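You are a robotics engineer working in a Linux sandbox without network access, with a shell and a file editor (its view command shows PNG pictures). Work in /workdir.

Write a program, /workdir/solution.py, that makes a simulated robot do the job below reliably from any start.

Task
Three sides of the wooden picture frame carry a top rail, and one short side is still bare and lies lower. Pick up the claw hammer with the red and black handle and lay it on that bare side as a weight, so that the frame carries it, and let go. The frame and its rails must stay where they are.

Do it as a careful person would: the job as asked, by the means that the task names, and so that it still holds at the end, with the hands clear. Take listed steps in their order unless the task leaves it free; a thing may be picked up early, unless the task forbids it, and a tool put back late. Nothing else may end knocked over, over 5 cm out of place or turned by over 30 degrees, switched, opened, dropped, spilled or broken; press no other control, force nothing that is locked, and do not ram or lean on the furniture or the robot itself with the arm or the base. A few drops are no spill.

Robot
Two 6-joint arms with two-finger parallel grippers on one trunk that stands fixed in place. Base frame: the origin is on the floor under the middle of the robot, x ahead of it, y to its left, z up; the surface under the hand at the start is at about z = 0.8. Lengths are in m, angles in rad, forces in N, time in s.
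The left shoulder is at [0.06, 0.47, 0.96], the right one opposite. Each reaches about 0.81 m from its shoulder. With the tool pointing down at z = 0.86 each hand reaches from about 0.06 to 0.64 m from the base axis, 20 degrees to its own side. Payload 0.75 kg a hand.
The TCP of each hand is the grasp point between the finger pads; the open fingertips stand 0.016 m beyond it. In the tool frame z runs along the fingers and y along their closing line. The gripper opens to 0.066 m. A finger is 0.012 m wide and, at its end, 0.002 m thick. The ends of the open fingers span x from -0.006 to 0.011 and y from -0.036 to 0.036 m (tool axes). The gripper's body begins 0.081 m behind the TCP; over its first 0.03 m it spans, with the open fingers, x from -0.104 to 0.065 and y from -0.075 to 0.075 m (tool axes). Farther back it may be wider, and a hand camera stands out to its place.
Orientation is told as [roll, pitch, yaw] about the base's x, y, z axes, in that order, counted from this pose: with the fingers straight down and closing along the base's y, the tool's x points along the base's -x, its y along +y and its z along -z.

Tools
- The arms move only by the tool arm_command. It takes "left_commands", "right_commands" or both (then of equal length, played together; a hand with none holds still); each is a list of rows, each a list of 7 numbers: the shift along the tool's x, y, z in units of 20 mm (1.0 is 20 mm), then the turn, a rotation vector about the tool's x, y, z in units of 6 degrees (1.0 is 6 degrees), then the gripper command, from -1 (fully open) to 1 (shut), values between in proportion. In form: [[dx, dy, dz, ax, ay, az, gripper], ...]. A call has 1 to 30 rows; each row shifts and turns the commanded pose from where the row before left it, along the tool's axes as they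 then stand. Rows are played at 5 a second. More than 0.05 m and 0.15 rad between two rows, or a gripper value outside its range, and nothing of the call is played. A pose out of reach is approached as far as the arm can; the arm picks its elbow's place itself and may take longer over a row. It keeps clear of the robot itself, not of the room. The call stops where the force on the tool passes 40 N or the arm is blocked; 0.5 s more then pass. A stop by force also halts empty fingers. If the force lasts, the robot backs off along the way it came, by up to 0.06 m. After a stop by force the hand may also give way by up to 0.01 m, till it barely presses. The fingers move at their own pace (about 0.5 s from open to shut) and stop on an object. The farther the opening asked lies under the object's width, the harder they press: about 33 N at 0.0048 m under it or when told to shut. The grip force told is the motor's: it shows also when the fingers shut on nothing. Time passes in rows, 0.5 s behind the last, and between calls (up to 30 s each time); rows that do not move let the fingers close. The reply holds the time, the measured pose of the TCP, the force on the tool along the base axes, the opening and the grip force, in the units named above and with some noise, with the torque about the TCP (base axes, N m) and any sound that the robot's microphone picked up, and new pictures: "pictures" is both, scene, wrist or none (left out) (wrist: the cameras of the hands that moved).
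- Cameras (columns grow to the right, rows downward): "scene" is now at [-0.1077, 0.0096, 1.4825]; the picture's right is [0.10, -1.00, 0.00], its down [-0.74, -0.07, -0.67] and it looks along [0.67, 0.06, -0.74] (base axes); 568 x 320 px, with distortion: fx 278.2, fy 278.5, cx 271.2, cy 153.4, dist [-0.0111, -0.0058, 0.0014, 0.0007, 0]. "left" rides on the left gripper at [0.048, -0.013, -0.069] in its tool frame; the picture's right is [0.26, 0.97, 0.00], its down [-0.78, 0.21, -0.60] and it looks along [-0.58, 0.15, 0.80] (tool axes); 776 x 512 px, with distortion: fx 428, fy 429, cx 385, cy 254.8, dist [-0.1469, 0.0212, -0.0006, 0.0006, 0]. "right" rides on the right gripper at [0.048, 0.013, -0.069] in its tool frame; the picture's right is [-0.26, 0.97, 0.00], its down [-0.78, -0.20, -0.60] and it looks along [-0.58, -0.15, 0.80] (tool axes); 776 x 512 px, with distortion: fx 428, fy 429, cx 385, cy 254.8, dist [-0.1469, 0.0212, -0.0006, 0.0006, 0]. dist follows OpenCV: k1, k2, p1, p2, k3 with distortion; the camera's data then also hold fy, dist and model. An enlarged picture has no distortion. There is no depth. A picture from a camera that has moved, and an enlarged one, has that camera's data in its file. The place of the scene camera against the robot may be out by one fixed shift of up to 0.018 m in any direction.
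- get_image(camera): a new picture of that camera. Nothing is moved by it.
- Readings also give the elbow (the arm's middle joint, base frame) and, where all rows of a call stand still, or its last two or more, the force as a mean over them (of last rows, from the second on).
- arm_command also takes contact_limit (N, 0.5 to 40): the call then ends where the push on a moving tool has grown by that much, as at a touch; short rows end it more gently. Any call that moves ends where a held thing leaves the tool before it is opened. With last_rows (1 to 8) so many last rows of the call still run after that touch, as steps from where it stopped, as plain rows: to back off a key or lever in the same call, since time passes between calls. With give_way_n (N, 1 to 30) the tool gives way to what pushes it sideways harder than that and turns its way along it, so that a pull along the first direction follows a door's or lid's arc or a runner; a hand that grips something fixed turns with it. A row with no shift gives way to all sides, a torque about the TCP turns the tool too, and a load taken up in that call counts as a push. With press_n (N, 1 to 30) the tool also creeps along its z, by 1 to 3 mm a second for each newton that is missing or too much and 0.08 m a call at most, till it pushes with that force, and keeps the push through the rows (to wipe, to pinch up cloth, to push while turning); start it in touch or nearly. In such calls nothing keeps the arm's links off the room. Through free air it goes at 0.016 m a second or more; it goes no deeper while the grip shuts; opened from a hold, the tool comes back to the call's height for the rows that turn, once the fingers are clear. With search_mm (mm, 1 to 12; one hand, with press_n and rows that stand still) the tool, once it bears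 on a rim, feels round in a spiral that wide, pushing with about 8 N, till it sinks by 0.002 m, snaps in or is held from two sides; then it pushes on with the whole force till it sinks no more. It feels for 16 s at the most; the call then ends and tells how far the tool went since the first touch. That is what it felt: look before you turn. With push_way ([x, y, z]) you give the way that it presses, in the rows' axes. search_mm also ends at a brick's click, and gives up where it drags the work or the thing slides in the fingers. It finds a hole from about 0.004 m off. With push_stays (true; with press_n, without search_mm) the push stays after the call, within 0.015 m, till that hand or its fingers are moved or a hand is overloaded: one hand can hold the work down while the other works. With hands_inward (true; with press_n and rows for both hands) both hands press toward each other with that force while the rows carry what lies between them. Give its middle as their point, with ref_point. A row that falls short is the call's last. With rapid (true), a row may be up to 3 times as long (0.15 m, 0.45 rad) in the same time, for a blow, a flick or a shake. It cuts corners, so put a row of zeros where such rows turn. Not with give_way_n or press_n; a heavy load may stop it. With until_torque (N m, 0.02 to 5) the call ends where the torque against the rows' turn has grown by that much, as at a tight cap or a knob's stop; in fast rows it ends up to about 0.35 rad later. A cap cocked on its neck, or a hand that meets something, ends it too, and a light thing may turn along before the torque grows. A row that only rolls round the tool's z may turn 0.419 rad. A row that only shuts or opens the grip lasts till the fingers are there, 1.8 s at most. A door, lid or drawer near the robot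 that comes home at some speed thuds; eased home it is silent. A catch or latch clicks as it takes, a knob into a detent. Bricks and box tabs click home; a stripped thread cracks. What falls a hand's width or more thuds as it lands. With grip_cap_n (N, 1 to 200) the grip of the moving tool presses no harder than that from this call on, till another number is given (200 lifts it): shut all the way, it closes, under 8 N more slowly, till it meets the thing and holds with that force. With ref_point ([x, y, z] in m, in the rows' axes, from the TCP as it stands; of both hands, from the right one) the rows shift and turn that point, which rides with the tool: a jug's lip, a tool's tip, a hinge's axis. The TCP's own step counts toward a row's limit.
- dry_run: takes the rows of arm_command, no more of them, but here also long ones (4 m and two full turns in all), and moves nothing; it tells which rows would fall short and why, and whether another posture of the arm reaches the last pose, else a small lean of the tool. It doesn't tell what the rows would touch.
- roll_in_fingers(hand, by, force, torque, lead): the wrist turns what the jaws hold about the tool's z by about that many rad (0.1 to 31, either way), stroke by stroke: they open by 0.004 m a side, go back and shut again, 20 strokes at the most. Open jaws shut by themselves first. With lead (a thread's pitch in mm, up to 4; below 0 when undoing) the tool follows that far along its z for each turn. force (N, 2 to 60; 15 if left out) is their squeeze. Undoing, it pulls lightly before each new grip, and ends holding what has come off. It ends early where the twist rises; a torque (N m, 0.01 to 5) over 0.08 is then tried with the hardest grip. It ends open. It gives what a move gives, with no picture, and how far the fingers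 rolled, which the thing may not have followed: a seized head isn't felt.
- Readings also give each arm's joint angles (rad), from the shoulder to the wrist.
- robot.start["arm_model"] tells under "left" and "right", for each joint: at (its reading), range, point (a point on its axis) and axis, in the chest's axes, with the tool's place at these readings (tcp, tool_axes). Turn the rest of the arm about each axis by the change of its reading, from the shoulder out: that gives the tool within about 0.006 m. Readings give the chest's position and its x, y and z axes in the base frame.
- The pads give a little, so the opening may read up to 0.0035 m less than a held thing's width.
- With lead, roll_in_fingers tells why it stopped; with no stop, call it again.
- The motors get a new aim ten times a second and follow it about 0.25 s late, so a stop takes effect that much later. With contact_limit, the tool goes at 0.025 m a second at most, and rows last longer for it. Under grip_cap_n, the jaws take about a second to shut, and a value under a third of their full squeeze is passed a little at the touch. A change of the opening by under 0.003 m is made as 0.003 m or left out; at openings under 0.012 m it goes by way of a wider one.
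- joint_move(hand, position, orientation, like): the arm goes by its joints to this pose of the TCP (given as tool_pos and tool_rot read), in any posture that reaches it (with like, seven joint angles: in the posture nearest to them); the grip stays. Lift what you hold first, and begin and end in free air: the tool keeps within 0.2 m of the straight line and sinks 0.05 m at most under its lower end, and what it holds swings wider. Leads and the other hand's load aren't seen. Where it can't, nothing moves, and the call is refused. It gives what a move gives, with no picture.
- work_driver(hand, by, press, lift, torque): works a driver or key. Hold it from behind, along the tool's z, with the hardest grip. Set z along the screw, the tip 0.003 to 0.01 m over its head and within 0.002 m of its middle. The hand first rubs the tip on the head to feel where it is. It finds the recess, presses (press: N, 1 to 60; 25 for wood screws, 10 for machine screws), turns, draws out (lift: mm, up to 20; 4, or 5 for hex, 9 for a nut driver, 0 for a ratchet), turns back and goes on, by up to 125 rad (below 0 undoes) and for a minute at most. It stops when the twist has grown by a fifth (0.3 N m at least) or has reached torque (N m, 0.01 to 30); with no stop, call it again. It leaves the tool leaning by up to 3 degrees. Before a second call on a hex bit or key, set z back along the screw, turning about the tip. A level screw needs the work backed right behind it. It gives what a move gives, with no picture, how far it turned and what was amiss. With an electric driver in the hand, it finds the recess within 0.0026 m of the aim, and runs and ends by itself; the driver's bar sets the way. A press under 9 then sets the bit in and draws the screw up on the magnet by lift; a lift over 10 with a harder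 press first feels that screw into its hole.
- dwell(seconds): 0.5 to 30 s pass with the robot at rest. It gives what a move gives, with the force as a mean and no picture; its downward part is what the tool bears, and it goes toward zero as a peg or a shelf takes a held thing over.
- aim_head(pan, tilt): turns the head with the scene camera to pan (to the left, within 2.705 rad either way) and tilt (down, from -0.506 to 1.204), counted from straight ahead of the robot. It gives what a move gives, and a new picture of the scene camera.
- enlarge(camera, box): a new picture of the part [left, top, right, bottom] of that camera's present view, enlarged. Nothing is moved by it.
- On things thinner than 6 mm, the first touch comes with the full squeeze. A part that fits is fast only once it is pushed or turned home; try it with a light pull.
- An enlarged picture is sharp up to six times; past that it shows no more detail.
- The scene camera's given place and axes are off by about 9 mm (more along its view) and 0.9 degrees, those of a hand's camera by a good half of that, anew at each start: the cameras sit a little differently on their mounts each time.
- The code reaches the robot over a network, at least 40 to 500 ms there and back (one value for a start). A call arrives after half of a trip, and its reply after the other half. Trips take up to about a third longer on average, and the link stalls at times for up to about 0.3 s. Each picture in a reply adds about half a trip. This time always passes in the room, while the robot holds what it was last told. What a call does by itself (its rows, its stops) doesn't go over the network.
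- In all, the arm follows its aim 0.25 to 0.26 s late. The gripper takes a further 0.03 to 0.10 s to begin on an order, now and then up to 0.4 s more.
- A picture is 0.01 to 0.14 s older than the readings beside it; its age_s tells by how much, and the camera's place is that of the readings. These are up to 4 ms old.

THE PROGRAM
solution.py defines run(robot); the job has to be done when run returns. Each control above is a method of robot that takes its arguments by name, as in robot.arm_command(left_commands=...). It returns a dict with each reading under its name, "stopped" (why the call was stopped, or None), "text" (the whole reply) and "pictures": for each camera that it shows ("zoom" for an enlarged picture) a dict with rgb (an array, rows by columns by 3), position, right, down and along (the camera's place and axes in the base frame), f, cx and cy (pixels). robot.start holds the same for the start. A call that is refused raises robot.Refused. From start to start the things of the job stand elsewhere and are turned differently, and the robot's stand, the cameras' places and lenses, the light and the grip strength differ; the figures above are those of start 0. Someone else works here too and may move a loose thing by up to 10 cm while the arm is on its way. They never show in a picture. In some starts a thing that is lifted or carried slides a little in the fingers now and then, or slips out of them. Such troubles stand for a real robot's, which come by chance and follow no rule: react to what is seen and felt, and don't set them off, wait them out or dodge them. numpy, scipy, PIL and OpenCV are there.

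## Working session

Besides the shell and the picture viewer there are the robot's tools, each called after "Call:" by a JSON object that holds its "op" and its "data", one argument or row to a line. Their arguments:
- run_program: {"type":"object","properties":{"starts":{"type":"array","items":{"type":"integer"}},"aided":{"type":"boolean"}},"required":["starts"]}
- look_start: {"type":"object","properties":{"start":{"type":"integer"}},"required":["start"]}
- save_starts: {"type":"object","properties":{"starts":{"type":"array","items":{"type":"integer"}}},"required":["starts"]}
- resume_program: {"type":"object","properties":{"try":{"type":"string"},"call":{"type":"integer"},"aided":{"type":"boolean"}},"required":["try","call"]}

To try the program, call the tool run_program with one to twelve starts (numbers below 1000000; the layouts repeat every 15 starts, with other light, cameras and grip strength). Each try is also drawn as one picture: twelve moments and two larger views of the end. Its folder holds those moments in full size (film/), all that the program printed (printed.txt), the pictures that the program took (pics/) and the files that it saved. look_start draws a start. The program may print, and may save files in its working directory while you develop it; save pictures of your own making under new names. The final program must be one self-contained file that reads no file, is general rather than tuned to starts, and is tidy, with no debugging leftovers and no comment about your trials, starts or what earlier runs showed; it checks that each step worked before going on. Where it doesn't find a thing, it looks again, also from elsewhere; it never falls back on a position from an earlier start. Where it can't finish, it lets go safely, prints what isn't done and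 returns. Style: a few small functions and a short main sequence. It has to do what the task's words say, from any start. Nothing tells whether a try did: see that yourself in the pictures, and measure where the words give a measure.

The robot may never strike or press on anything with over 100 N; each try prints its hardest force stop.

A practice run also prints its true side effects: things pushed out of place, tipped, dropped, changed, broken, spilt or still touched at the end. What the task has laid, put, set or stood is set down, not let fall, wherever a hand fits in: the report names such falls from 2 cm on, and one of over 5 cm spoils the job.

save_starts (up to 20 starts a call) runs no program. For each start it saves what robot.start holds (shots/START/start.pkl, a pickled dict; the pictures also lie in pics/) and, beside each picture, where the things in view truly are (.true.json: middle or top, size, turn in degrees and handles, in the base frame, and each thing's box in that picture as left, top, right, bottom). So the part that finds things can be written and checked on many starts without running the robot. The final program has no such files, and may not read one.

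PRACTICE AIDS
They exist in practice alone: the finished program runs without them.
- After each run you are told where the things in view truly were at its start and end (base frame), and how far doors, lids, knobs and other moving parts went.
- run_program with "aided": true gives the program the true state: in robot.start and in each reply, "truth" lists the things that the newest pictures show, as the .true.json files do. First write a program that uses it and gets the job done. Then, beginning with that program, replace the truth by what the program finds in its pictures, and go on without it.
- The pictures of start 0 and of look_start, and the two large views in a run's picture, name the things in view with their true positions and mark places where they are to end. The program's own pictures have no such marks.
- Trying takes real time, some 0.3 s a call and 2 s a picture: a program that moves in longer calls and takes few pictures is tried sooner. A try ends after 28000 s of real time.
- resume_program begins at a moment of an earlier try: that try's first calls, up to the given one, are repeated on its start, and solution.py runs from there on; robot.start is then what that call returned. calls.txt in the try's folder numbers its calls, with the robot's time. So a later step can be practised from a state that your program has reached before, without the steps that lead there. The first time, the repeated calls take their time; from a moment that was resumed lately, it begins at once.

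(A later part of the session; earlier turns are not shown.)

View /workdir/tmp/a.png

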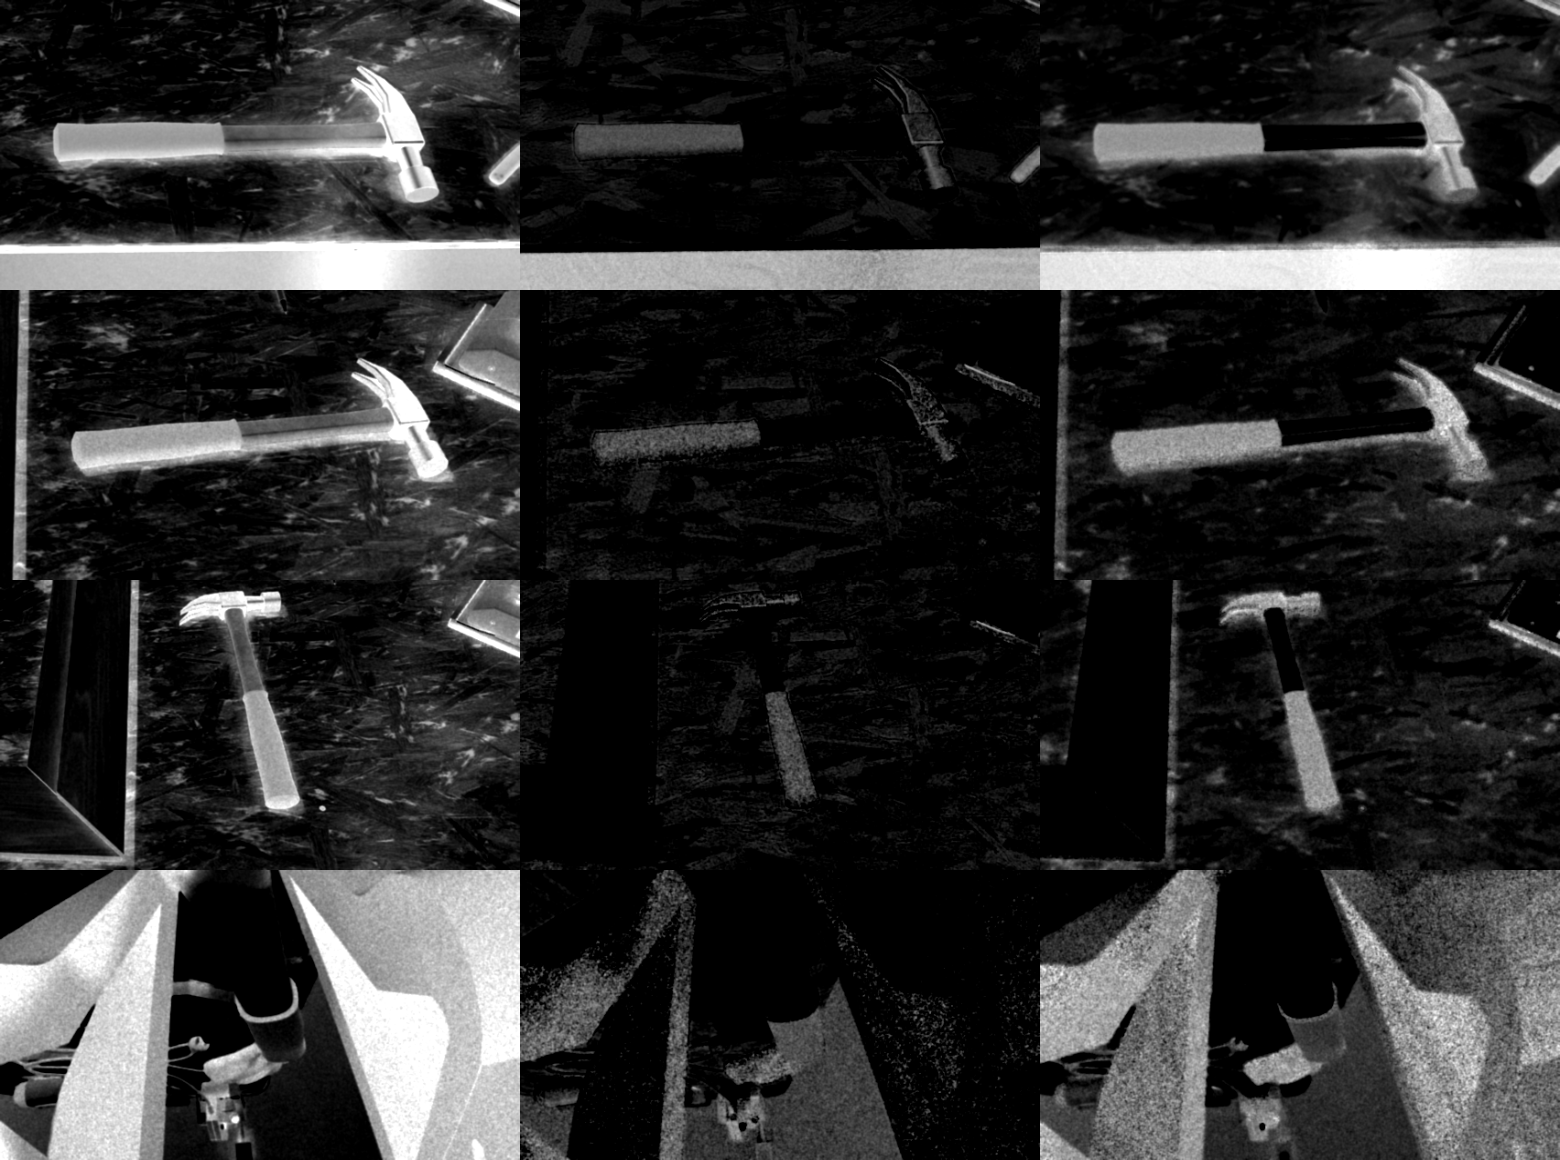

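```bash
cd /workdir && ls -la && cat p1_vision.py
```

```text
total 88
drwxr-xr-x  7 agent agent  4096 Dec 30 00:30 .
drwxr-xr-x 22 root  root   4096 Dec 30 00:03 ..
-rw-r--r--  1 agent agent  1614 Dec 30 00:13 exp1.py
-rw-r--r--  1 agent agent  3011 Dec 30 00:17 exp2.py
-rw-r--r--  1 agent agent  1291 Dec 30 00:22 exp3.py
-rw-r--r--  1 agent agent  1146 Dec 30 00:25 exp4.py
-rw-r--r--  1 agent agent   770 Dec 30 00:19 kin.py
-rw-r--r--  1 agent agent   977 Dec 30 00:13 lib0.py
-rw-r--r--  1 agent agent 11170 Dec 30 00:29 p1_vision.py
drwxr-xr-x  2 agent agent  4096 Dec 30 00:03 pics
drwxr-xr-x 19 agent agent  4096 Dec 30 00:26 runs
drwxr-xr-x 22 agent agent  4096 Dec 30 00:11 shots
-rw-r--r--  1 agent agent  2123 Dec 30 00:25 solution.py
drwxr-xr-x  3 agent agent  4096 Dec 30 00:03 start0
-rw-r--r--  1 agent agent  2751 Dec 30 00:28 t_cal.py
-rw-r--r--  1 agent agent  2664 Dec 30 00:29 t_cal2.py
-rw-r--r--  1 agent agent   666 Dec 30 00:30 t_feat.py
-rw-r--r--  1 agent agent  2301 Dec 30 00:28 t_vis.py
drwxr-xr-x  2 agent agent  4096 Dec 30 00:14 tmp
-rw-r--r--  1 agent agent  1352 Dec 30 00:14 viz.py
"""Lay the claw hammer on the bare short side of the picture frame.

Poses are 4 x 4 matrices in the base frame.
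Hammer axes: origin on the shaft at the balance point, x toward the head, z up.
Frame axes: origin in the middle of the bare side's outer top edge, x across the frame, z up.
"""
import itertools

import cv2
import numpy as np
from scipy.optimize import least_squares
from scipy.spatial.transform import Rotation

BENCH_Z = 0.8
UP = np.array([0.0, 0.0, 1.0])

PLANK = 0.013
FRAME_LENGTH, FRAME_WIDTH, SIDE_WIDTH, RAIL_WIDTH = 0.582, 0.452, 0.108, 0.072

BUTT, COLLAR, NECK, CROWN = -0.258, -0.107, 0.038, 0.068
AXIS_HEIGHT, HEAD_SPAN = 0.013, 0.069
# Cross-sections along the handle: x, half width, half thickness.
SHAFT = np.array([[COLLAR, 0.0113, 0.0088], [-0.03, 0.0103, 0.0080], [NECK, 0.0115, 0.0088]])
GRIP = np.array([[BUTT, 0.0170, 0.0128], [-0.175, 0.0162, 0.0122], [COLLAR, 0.0132, 0.0105]])
CHEEK = np.array([NECK, 0.020, 0.0135])


# ---------------------------------------------------------------- geometry

def pose(position, rotation=np.eye(3)):
    matrix = np.eye(4)
    matrix[:3, :3], matrix[:3, 3] = rotation, position
    return matrix


def flat_pose(position, yaw):
    return pose(position, Rotation.from_euler("z", yaw).as_matrix())


def yaw_of(matrix):
    return np.arctan2(matrix[1, 0], matrix[0, 0])


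def wrap(angle):
    return (angle + np.pi) % (2 * np.pi) - np.pi


def apply(matrix, points):
    return np.asarray(points) @ matrix[:3, :3].T + matrix[:3, 3]


def nudged(matrix, change):
    """The pose after a shift and a turn (six numbers) in its own axes."""
    return matrix @ pose(change[:3], Rotation.from_rotvec(change[3:]).as_matrix())


def gap(a, b):
    return np.linalg.norm(a[:3, 3] - b[:3, 3])


# ---------------------------------------------------------------- pictures

class View:
    """A picture with its camera, and colour maps that are relative to the bench's colour."""

    def __init__(self, picture, correction=np.eye(4)):
        axes = np.stack([picture[key] for key in ("right", "down", "along")], axis=1)
        self.camera = correction @ pose(picture["position"], axes)
        self.focal = np.array([picture["f"], picture.get("fy", picture["f"])])
        self.centre = np.array([picture["cx"], picture["cy"]])
        self.lens = picture.get("dist", np.zeros(5))
        rgb = np.log(cv2.GaussianBlur(np.asarray(picture["rgb"], np.float32), (0, 0), 0.7) + 8)
        self.size = np.array(rgb.shape[1::-1])
        bright = rgb[..., 1] >= np.percentile(rgb[..., 1], 65)
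        redness = rgb[..., 0] - rgb[..., 1]
        redness -= np.percentile(redness[bright], 35)
        shade = np.median(rgb[..., 0][bright]) - rgb[..., 0]
        self.maps = {"red": np.clip((redness - 0.13) / 0.17, 0, 1),
                     "dark": np.clip((shade - 0.25) / 0.55, 0, 1),
                     "pine": np.clip(redness / 0.1, 0, 1)}

    def project(self, points):
        """Pixels of points; those behind the camera or far outside the lens land off the picture."""
        local = apply(np.linalg.inv(self.camera), points)
        ray = np.clip(local[..., :2] / np.maximum(local[..., 2:], 1e-6), -2, 2)
        square = (ray ** 2).sum(-1, keepdims=True)
        k1, k2, p1, p2, k3 = self.lens
        bent = ray * (1 + square * (k1 + square * (k2 + square * k3)))
        bent += 2 * ray * (ray @ [p2, p1])[..., None] + square * [p2, p1]
        return self.centre + self.focal * np.where(square < 2.5, bent, ray)

    def shows(self, pixels):
        return np.all((pixels >= 0) & (pixels <= self.size - 1), axis=-1)

    def sample(self, name, pixels, outside=None):
        grid = pixels.reshape(len(pixels), -1, 2).astype(np.float32)
        values = cv2.remap(self.maps[name], grid, None, cv2.INTER_LINEAR, borderMode=cv2.BORDER_REPLICATE)
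        values = values.reshape(pixels.shape[:-1])
        return values if outside is None else np.where(self.shows(pixels), values, outside)

    def at(self, name, points, outside=0.5):
        return self.sample(name, self.project(points), outside)


def plane_grid(xs, ys, z, step):
    x, y = np.meshgrid(np.arange(xs[0], xs[1] + 1e-9, step), np.arange(ys[0], ys[1] + 1e-9, step), indexing="ij")
    return np.stack([x, y, np.full_like(x, z)], axis=-1)


def best_match(view, pattern, radius, grid, yaws):
    """Slide and turn a flat pattern over the picture as it lies on a grid: the best pose and its score."""
    step = grid[1, 0, 0] - grid[0, 0, 0]
    half = step * round(radius / step)
    cells = plane_grid((-half, half), (-half, half), 0, step)
    layers = {name: view.at(name, grid).astype(np.float32) - 0.5 for name in view.maps}
    best = (-np.inf, None)
    for yaw in yaws:
        x, y, _ = np.moveaxis(apply(flat_pose([0, 0, 0], -yaw), cells), -1, 0)
        kernels = {}
        for name, weight, region in pattern(x, y):
            kernels[name] = kernels.get(name, 0) + weight * region / region.sum()
        score = sum(cv2.filter2D(layers[name], -1, kernel.astype(np.float32), borderType=cv2.BORDER_CONSTANT)
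                    for name, kernel in kernels.items())
        cell = np.unravel_index(score.argmax(), score.shape)
        if score[cell] > best[0]:
            best = (score[cell], flat_pose(grid[cell], yaw))
    return best[1], best[0]


def find_edges(view, start, end, outward, names, reach):
    """Search across each piece of outline for its edge: pixel, normal, pixels per metre, and if it is there."""
    middle = (start + end) / 2
    a, b = view.project(start), view.project(end)
    normal = (b - a)[:, ::-1] * [1, -1]
    normal /= np.linalg.norm(normal, axis=1, keepdims=True) + 1e-9
    normal *= np.sign((normal * (view.project(middle + 1e-3 * outward) - view.project(middle))).sum(1))[:, None]
    scale = view.focal[0] / np.linalg.norm(middle - view.camera[:3, 3], axis=1)
    pitch = np.maximum(reach * scale, 3.0) / 15
    along = np.stack([view.project(start + t * (end - start)) for t in np.linspace(0.05, 0.95, 9)], axis=1)
    pixels = along[:, :, None] + (np.arange(-21, 22)[:, None] * (pitch[:, None] * normal)[:, None])[:, None]
    profile = np.zeros((len(a), 43))
    for name in set(names):
        profile[names == name] = view.sample(name, pixels[names == name]).mean(1)
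    drop = sum(profile[:, 6 - k:37 - k] - profile[:, 6 + k:37 + k] for k in range(1, 7)) / 6
    peak = (drop * (1 - 0.25 * np.linspace(-1, 1, 31) ** 2)).argmax(1)
    rows = np.arange(len(a))
    near = np.clip(drop - 0.7 * drop[rows, peak][:, None], 0, None) * (abs(np.arange(31) - peak[:, None]) < 6)
    shift = near @ np.arange(-15, 16) / (near.sum(1) + 1e-9) * pitch
    found = view.project(middle) + shift[:, None] * normal
    return found, normal, scale, view.shows(a) & view.shows(b) & view.shows(found) & (drop[rows, peak] > 0.2)


def fit_outline(view, outline, guess, slack, reaches):
    """Fit a thing's outline to the picture: its pose, and the parts of the outline that lie on an edge.

    slack tells how far the pose may plausibly be from the guess, along and about each of its axes.
    """
    change = np.zeros(6)
    for reach in reaches:
        now = nudged(guess, change * slack)
        pieces = outline(apply(np.linalg.inv(now), view.camera[:3, 3]))
        parts, names, start, end, outward = (np.array(column) for column in zip(*pieces))
        found, normal, scale, seen = find_edges(
            view, apply(now, start), apply(now, end), outward @ now[:3, :3].T, names, reach)
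        tolerance = np.maximum(0.5, scale * max(0.0004, reach / 8))

        def misses(trial):
            pixels = view.project(apply(nudged(guess, trial * slack), (start + end) / 2))
            return ((pixels - found) * normal).sum(1) / tolerance

        change = least_squares(lambda trial: np.r_[np.arcsinh(misses(trial)[seen]), trial], change, max_nfev=30).x
    return nudged(guess, change * slack), list(parts[seen & (abs(misses(change)) < 2.5)])


# ---------------------------------------------------------------- the hammer's and the frame's looks

def band(values, low, high):
    return (values >= low) & (values < high)


def hammer_pattern(x, y):
    shaft, grip, head = band(x, COLLAR, NECK), band(x, BUTT, COLLAR), band(x, NECK, CROWN)
    core, flanks = abs(y) < 0.009, band(abs(y), 0.026, 0.04)
    return [("red", 1.0, shaft & core), ("red", -0.6, shaft & flanks), ("red", -0.2, grip & core),
            ("red", -0.2, head & core), ("dark", 0.4, grip & core), ("dark", -0.4, grip & flanks),
            ("dark", 0.2, head & (abs(y) < 0.05)), ("dark", -0.2, shaft & flanks)]


def rim_point(section, eye, turn):
    """A point round a cross-section, counted from the side that faces the eye."""
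    angle = np.arctan2(eye[2] / section[2], eye[1] / section[1]) + turn
    return np.array([section[0], section[1] * np.cos(angle), section[2] * np.sin(angle)])


def hammer_outline(eye):
    """Pieces (part, map, start, end, outward) of the handle's outline as seen from a point."""
    pieces = []
    for part, name, shape, count in (("shaft", "red", SHAFT, 10), ("grip", "dark", GRIP, 6)):
        xs = np.linspace(shape[0, 0] + 0.006, shape[-1, 0] - 0.006, count + 1)
        sections = np.stack([xs, np.interp(xs, shape[:, 0], shape[:, 1]), np.interp(xs, shape[:, 0], shape[:, 2])], 1)
        for side in (-1, 1):
            line = [rim_point(s, eye, side * np.arccos(min(1, 1 / np.hypot(*(eye[1:] / s[1:]))))) for s in sections]
            pieces += [(part, name, a, b, a * [0, 1, 1]) for a, b in zip(line, line[1:])]
    for part, name, section, turn, outward in (
            ("collar", "red", SHAFT[0] if eye[0] > COLLAR else GRIP[-1], 0, -1),
            ("neck", "red", SHAFT[-1] if eye[0] < NECK else CHEEK, 0, 1),
            ("butt", "dark", GRIP[0], 0 if eye[0] > BUTT else np.pi, -1)):
        line = [rim_point(section, eye, turn + t * 0.007 / section[1]) for t in (-1, -0.33, 0.33, 1)]
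        pieces += [(part, name, a, b, np.array([outward, 0, 0])) for a, b in zip(line, line[1:])]
    return pieces


def frame_pattern(x, y):
    """The frame about its middle."""
    depth = np.minimum(FRAME_LENGTH / 2 - abs(x), FRAME_WIDTH / 2 - abs(y))
    return [("pine", 1.0, band(depth, 0, SIDE_WIDTH)), ("pine", -0.5, band(depth, -0.03, -0.005)),
            ("pine", -0.5, band(depth, SIDE_WIDTH + 0.005, SIDE_WIDTH + 0.04))]


def frame_outline(eye):
    """Pieces of the bare side's outer edge and of the frame's opening as seen from a point."""
    outer, inner, far = FRAME_WIDTH / 2, FRAME_WIDTH / 2 - SIDE_WIDTH, FRAME_LENGTH - SIDE_WIDTH
    edges = [("front", (0, -outer), (0, outer), (-1, 0)),
             ("near", (SIDE_WIDTH, -inner), (SIDE_WIDTH, inner), (1, 0)),
             ("far", (far, -inner), (far, inner), (-1, 0)),
             ("left", (SIDE_WIDTH, inner), (far, inner), (0, -1)),
             ("right", (SIDE_WIDTH, -inner), (far, -inner), (0, 1))]
    pieces = []
    for part, a, b, outward in edges:
        z = -PLANK if (eye[:2] - a) @ outward > 0 else 0
        line = np.linspace([*a, z], [*b, z], 21)[1::2]
        pieces += [(part, "pine", p, q, np.array([*outward, 0])) for p, q in zip(line, line[1:])]
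    return pieces
```

```bash
cd /workdir && cat lib0.py kin.py exp3.py t_cal2.py t_vis.py t_feat.py
```

```text
import numpy as np, cv2, pickle
from scipy.spatial.transform import Rotation as Rot
R0 = np.diag([-1.0, 1.0, -1.0])
def rpy2R(r): return Rot.from_euler('xyz', r).as_matrix() @ R0
def R2rpy(R): return Rot.from_matrix(R @ R0).as_euler('xyz')
def pose(s, h): return np.array(s[h+'_tool_pos']), rpy2R(s[h+'_tool_rot'])
def rows_to(p0, Ra, p1, Rb, g, step=0.03, ang=0.12, nmin=1):
    rv = Rot.from_matrix(Ra.T @ Rb).as_rotvec()
    n = int(max(nmin, np.ceil(np.linalg.norm(p1-p0)/step), np.ceil(np.linalg.norm(rv)/ang)))
    rows=[]; R=Ra
    for i in range(n):
        rows.append([*(R.T@(p1-p0)/n/0.02), *(rv/n/np.radians(6)), g]); R = R@Rot.from_rotvec(rv/n).as_matrix()
    return [[float(x) for x in r] for r in rows]
def brief(s,h):
    return f"t={s['time']} {h} p={s[h+'_tool_pos']} r={s[h+'_tool_rot']} F={s[h+'_contact_force']} T={s[h+'_torque']} w={s[h+'_width']} g={s[h+'_grip_force']} stop={s['stopped']}"
def save(name, obj): pickle.dump(obj, open(name+'.pkl','wb'))
import numpy as np
from scipy.spatial.transform import Rotation as Rot
def fk(m,q,chest=np.array([0,0,0.96])):
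    R=np.eye(3); t=np.zeros(3); J=[]
    for pt,ax,a,qq in zip(m['point'],m['axis'],m['at'],q):
        ax=np.array(ax); pt=np.array(pt)
        J.append((R@ax,R@pt+t+chest))
        Ri=Rot.from_rotvec(ax*(qq-a)).as_matrix()
        t=R@(pt-Ri@pt)+t; R=R@Ri
    p=R@np.array(m['tcp'])+t+chest; Rt=R@np.array(m['tool_axes']).T
    Jm=np.array([np.r_[np.cross(ax,p-pt),ax] for ax,pt in J]).T
    return p,Rt,Jm
def ik(m,p,R,q):
    q=np.array(q,float)
    for i in range(100):
        p0,Ra,J=fk(m,q); e=np.r_[p-p0,Rot.from_matrix(R@Ra.T).as_rotvec()]
        q+=J.T@np.linalg.solve(J@J.T+1e-5*np.eye(6),e)
        if np.linalg.norm(e)<1e-6: break
    return q
def run(robot):
    s = robot.start
    M=s['arm_model']
    cmd={h:pose(s,h) for h in ('left','right')}
    log=[]
    def go(h,p,R,g=-1,step=0.03,ang=0.12,hold=0,**k):
        nonlocal s
        p=np.array(p,float)
        rows=rows_to(*cmd[h],p,R,g,step,ang)+[[0,0,0,0,0,0,g]]*hold
        while rows:
            s = robot.arm_command(**{h+'_commands':rows[:30]},**k); rows=rows[30:]
        cmd[h]=(p,R)
        if s['stopped']: print(s['stopped']); cmd[h]=pose(s,h)
    def rec(h,tag):
        q=np.array(s[h+'_joint angles']); qc=ik(M[h],*cmd[h],q)
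        log.append((h,tag,s['time'],q,qc,s[h+'_contact_force'],s[h+'_torque']))
    go('right',[0.30,-0.5,1.10],R0)
    for h,P in [('left',[0.30,0.3,1.0]),('left',[0.35,0.05,1.0]),('right',[0.4,-0.1,1.0])]:
        if h=='right': go('left',[0.30,0.55,1.08],R0)
        go(h,P,R0,hold=2); rec(h,'arrive')
        qc=ik(M[h],*cmd[h],s[h+'_joint angles'])
        sg=np.array([1,1,0,-1,1,1,1.0])
        for d in [0.06,0.03]+[-0.015]*6+[-0.06,'w',0.02,0.02,0.02,0.02,'w']:
            if d=='w':
                for i in range(2):
                    s=robot.dwell(seconds=8); rec(h,'dwell')
                continue
            qc=qc+sg*d
            p,R,_=fk(M[h],qc); go(h,p,R,step=0.01,ang=0.04,hold=1); rec(h,d)
    save('log',log)
exec(open('t_vis.py').read().split("if __name__")[0])
def resid(z,outline,T,reach):
    pcs=outline(apply(np.linalg.inv(T),z.camera[:3,3])); parts_,names,st,en,ow=(np.array(c) for c in zip(*pcs))
    ow=ow/np.linalg.norm(ow,axis=1,keepdims=True)
    found,normal,scale,seen=find_edges(z,apply(T,st),apply(T,en),ow@T[:3,:3].T,names,reach)
    m=(st+en)/2; u=z.project(apply(T,m)); g=((z.project(apply(T,m+ow*1e-3))-u)*normal).sum(1)
    d=((found-u)*normal).sum(1)/g; d[~seen]=np.nan
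    return parts_,d
def summary(parts_,d):
    o=''
    for k in dict.fromkeys(parts_):
        x=d[parts_==k]
        if k in('shaft','grip'): x=x.reshape(2,-1).mean(0); o+=f' {k} {x[[0,len(x)//2,-1]]}'
        else: o+=f' {k} {np.nanmedian(x):.1f}'
    return o
if __name__=='__main__':
  for i in (0,1,3,6,7,10,11,12):
    L=pickle.load(open(f'runs/005_start{i}/log.pkl','rb')); Tr={t['name']:t for t in L['truth']}
    v=View(L['scene'])
    F,sf=best_match(v,frame_pattern,0.41,plane_grid((0.1,1.0),(-0.8,0.8),0.813,0.008),np.radians(np.arange(-90,90,3)))
    F=F@pose([-FRAME_LENGTH/2,0,0]); z=View(L['frame'])
    F2,parts=fit_outline(z,frame_outline,F,np.array([.02,.02,.02,.02,.02,.05]),(0.03,0.015,0.008,0.005))
    tilt=Rotation.align_vectors([UP],[F2[:3,2]])[0].as_matrix(); eye=z.camera[:3,3]
    C=pose(eye,tilt)@pose(-eye); C=pose(UP*(0.813-(C@F2)[2,3]))@C
    F3=C@F2
    v=View(L['scene'],C)
    H,sh=best_match(v,hammer_pattern,0.27,plane_grid((0.1,0.9),(-0.75,0.75),0.813,0.005),np.radians(np.arange(0,360,4)))
    zh=View(L['hammer'],C)
    H2,hp=fit_outline(zh,hammer_outline,H,np.array([.02,.02,1e-5,1e-5,1e-5,.1]),(0.02,0.01,0.005,0.004))
    TH=true_hammer(Tr['claw hammer']); TF=true_frame(Tr['frame front side'])
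    print(i,len(parts),'C',np.degrees(Rotation.from_matrix(tilt).as_rotvec())[:2],'dz %.0f'%((apply(C,eye)-eye)[2]*1000),'H in F err',(np.linalg.inv(F3)@H2-np.linalg.inv(TF)@TH)[:2,3]*1000, summary(*resid(z,frame_outline,F2,0.005)))
    print('      ',summary(*resid(zh,hammer_outline,H2,0.004)))
  L=pickle.load(open('runs/003_start5/log.pkl','rb')); ims=[]
  for k in ('look0','look1','look2','pre','lift0.07','over'):
    p=L[k]['pictures']['right']; v=View(p); t=[t for t in L[k]['truth'] if t['name']=='claw hammer'][0]; TH=true_hammer(t)
    H2,hp=fit_outline(v,hammer_outline,TH,np.array([.02,.02,.02,1e-3,.1,.1]),(0.02,0.01,0.005,0.003,0.002))
    D=np.linalg.inv(TH)@H2
    print(k,len(hp),D[:3,3]*1000,np.degrees(Rotation.from_matrix(D[:3,:3]).as_rotvec()),summary(*resid(v,hammer_outline,H2,0.002)))
    ims.append(draw(p,v,hammer_outline,H2,0.75,1.2))
  cv2.imwrite('tmp/a.png',np.vstack([np.hstack(ims[:3]),np.hstack(ims[3:])]))
import pickle,sys,time
exec(open('p1_vision.py').read())
np.set_printoptions(precision=1,suppress=True,linewidth=200)
def draw(pic,view,outline,T,k=2,gain=1.4):
    im=cv2.resize(np.clip(pic['rgb'][:,:,::-1]*gain,0,255).astype(np.uint8),None,fx=k,fy=k,interpolation=cv2.INTER_CUBIC)
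    for part,n,a,b,o in outline(apply(np.linalg.inv(T),view.camera[:3,3])):
        u=(view.project(apply(T,[a,a+0.6*(b-a)]))+0.5)*k-0.5
        if view.shows(u/k).all(): cv2.line(im,tuple((u[0]*16).astype(int)),tuple((u[1]*16).astype(int)),(0,255,0),1,cv2.LINE_AA,4)
    return im
def true_hammer(t):
    psi=np.radians(t['yaw']); T=flat_pose(t['centre'],psi); return T@pose([0.095,-0.0035,0])
def true_frame(t):
    return flat_pose(t['top'],np.radians(t['yaw']+90))@pose([-0.036,0,0])
if __name__=='__main__':
  ims=[]
  for i in (0,1,2,3,4,6,7,9,10,11,12,13):
    L=pickle.load(open(f'runs/005_start{i}/log.pkl','rb')); Tr={t['name']:t for t in L['truth']}
    v=View(L['scene']); t0=time.time()
    F,sf=best_match(v,frame_pattern,0.41,plane_grid((0.1,1.0),(-0.8,0.8),0.813,0.008),np.radians(np.arange(-90,90,3)))
    F=F@pose([-FRAME_LENGTH/2,0,0]); z=View(L['frame'])
    F2,parts=fit_outline(z,frame_outline,F,np.array([.02,.02,.02,.02,.02,.05]),(0.03,0.015,0.008,0.005,0.005))
    tilt=Rotation.align_vectors([UP],[F2[:3,2]])[0].as_matrix(); eye=z.camera[:3,3]
    C=pose(eye,tilt)@pose(-eye); C=pose(UP*(0.813-(C@F2)[2,3]))@C
    F3=C@F2; t1=time.time()
    v=View(L['scene'],C)
    H,sh=best_match(v,hammer_pattern,0.27,plane_grid((0.1,0.9),(-0.75,0.75),0.813,0.005),np.radians(np.arange(0,360,4)))
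    zh=View(L['hammer'],C)
    H2,hp=fit_outline(zh,hammer_outline,H,np.array([.02,.02,.005,0.001,.01,.1]),(0.02,0.01,0.005,0.004))
    TH=true_hammer(Tr['claw hammer']); TF=true_frame(Tr['frame front side'])
    print(i,'%.2f %.2f'%(sf,sh),len(parts),len(hp),'C',np.degrees(Rotation.from_matrix(tilt).as_rotvec()),'dz %.0f'%((apply(C,eye)-eye)[2]*1000),'F',(F3-TF)[:3,3]*1000,'%.1f'%np.degrees(yaw_of(F3)-yaw_of(TF)),'H',(H2-TH)[:3,3]*1000,'%.1f'%np.degrees(wrap(yaw_of(H2)-yaw_of(TH))),'t %.1f %.1f'%(t1-t0,time.time()-t1))
    if i in (7,12): ims.append(np.hstack([draw(L['frame'],z,frame_outline,F2,1.5)[:470],draw(L['hammer'],zh,hammer_outline,H2,1.5)[:470]]))
  cv2.imwrite('tmp/a.png',np.vstack(ims))
import pickle,numpy as np,cv2
pics=[pickle.load(open(f'runs/005_start{i}/log.pkl','rb'))['hammer']['rgb'] for i in (1,7,12)]
L=pickle.load(open('runs/003_start5/log.pkl','rb'))
pics+=[L['over']['pictures']['right']['rgb'][192:512,150:718]]
rows=[]
for p in pics:
    rgb=np.log(cv2.GaussianBlur(p.astype(np.float32),(0,0),0.7)+8)
    bright=rgb[...,1]>=np.percentile(rgb[...,1],65)
    w=rgb[...,0]-rgb[...,2]; w=np.median(w[bright])-w
    sh=np.median(rgb[...,0][bright])-rgb[...,0]
    g=lambda f: cv2.resize(np.clip(f*255,0,255).astype(np.uint8),(520,290))
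    rows.append(np.hstack([g(sh/1.3),g(w/0.4),g(sh*0.5+w*1.5)]))
cv2.imwrite('tmp/a.png',np.vstack(rows))
```

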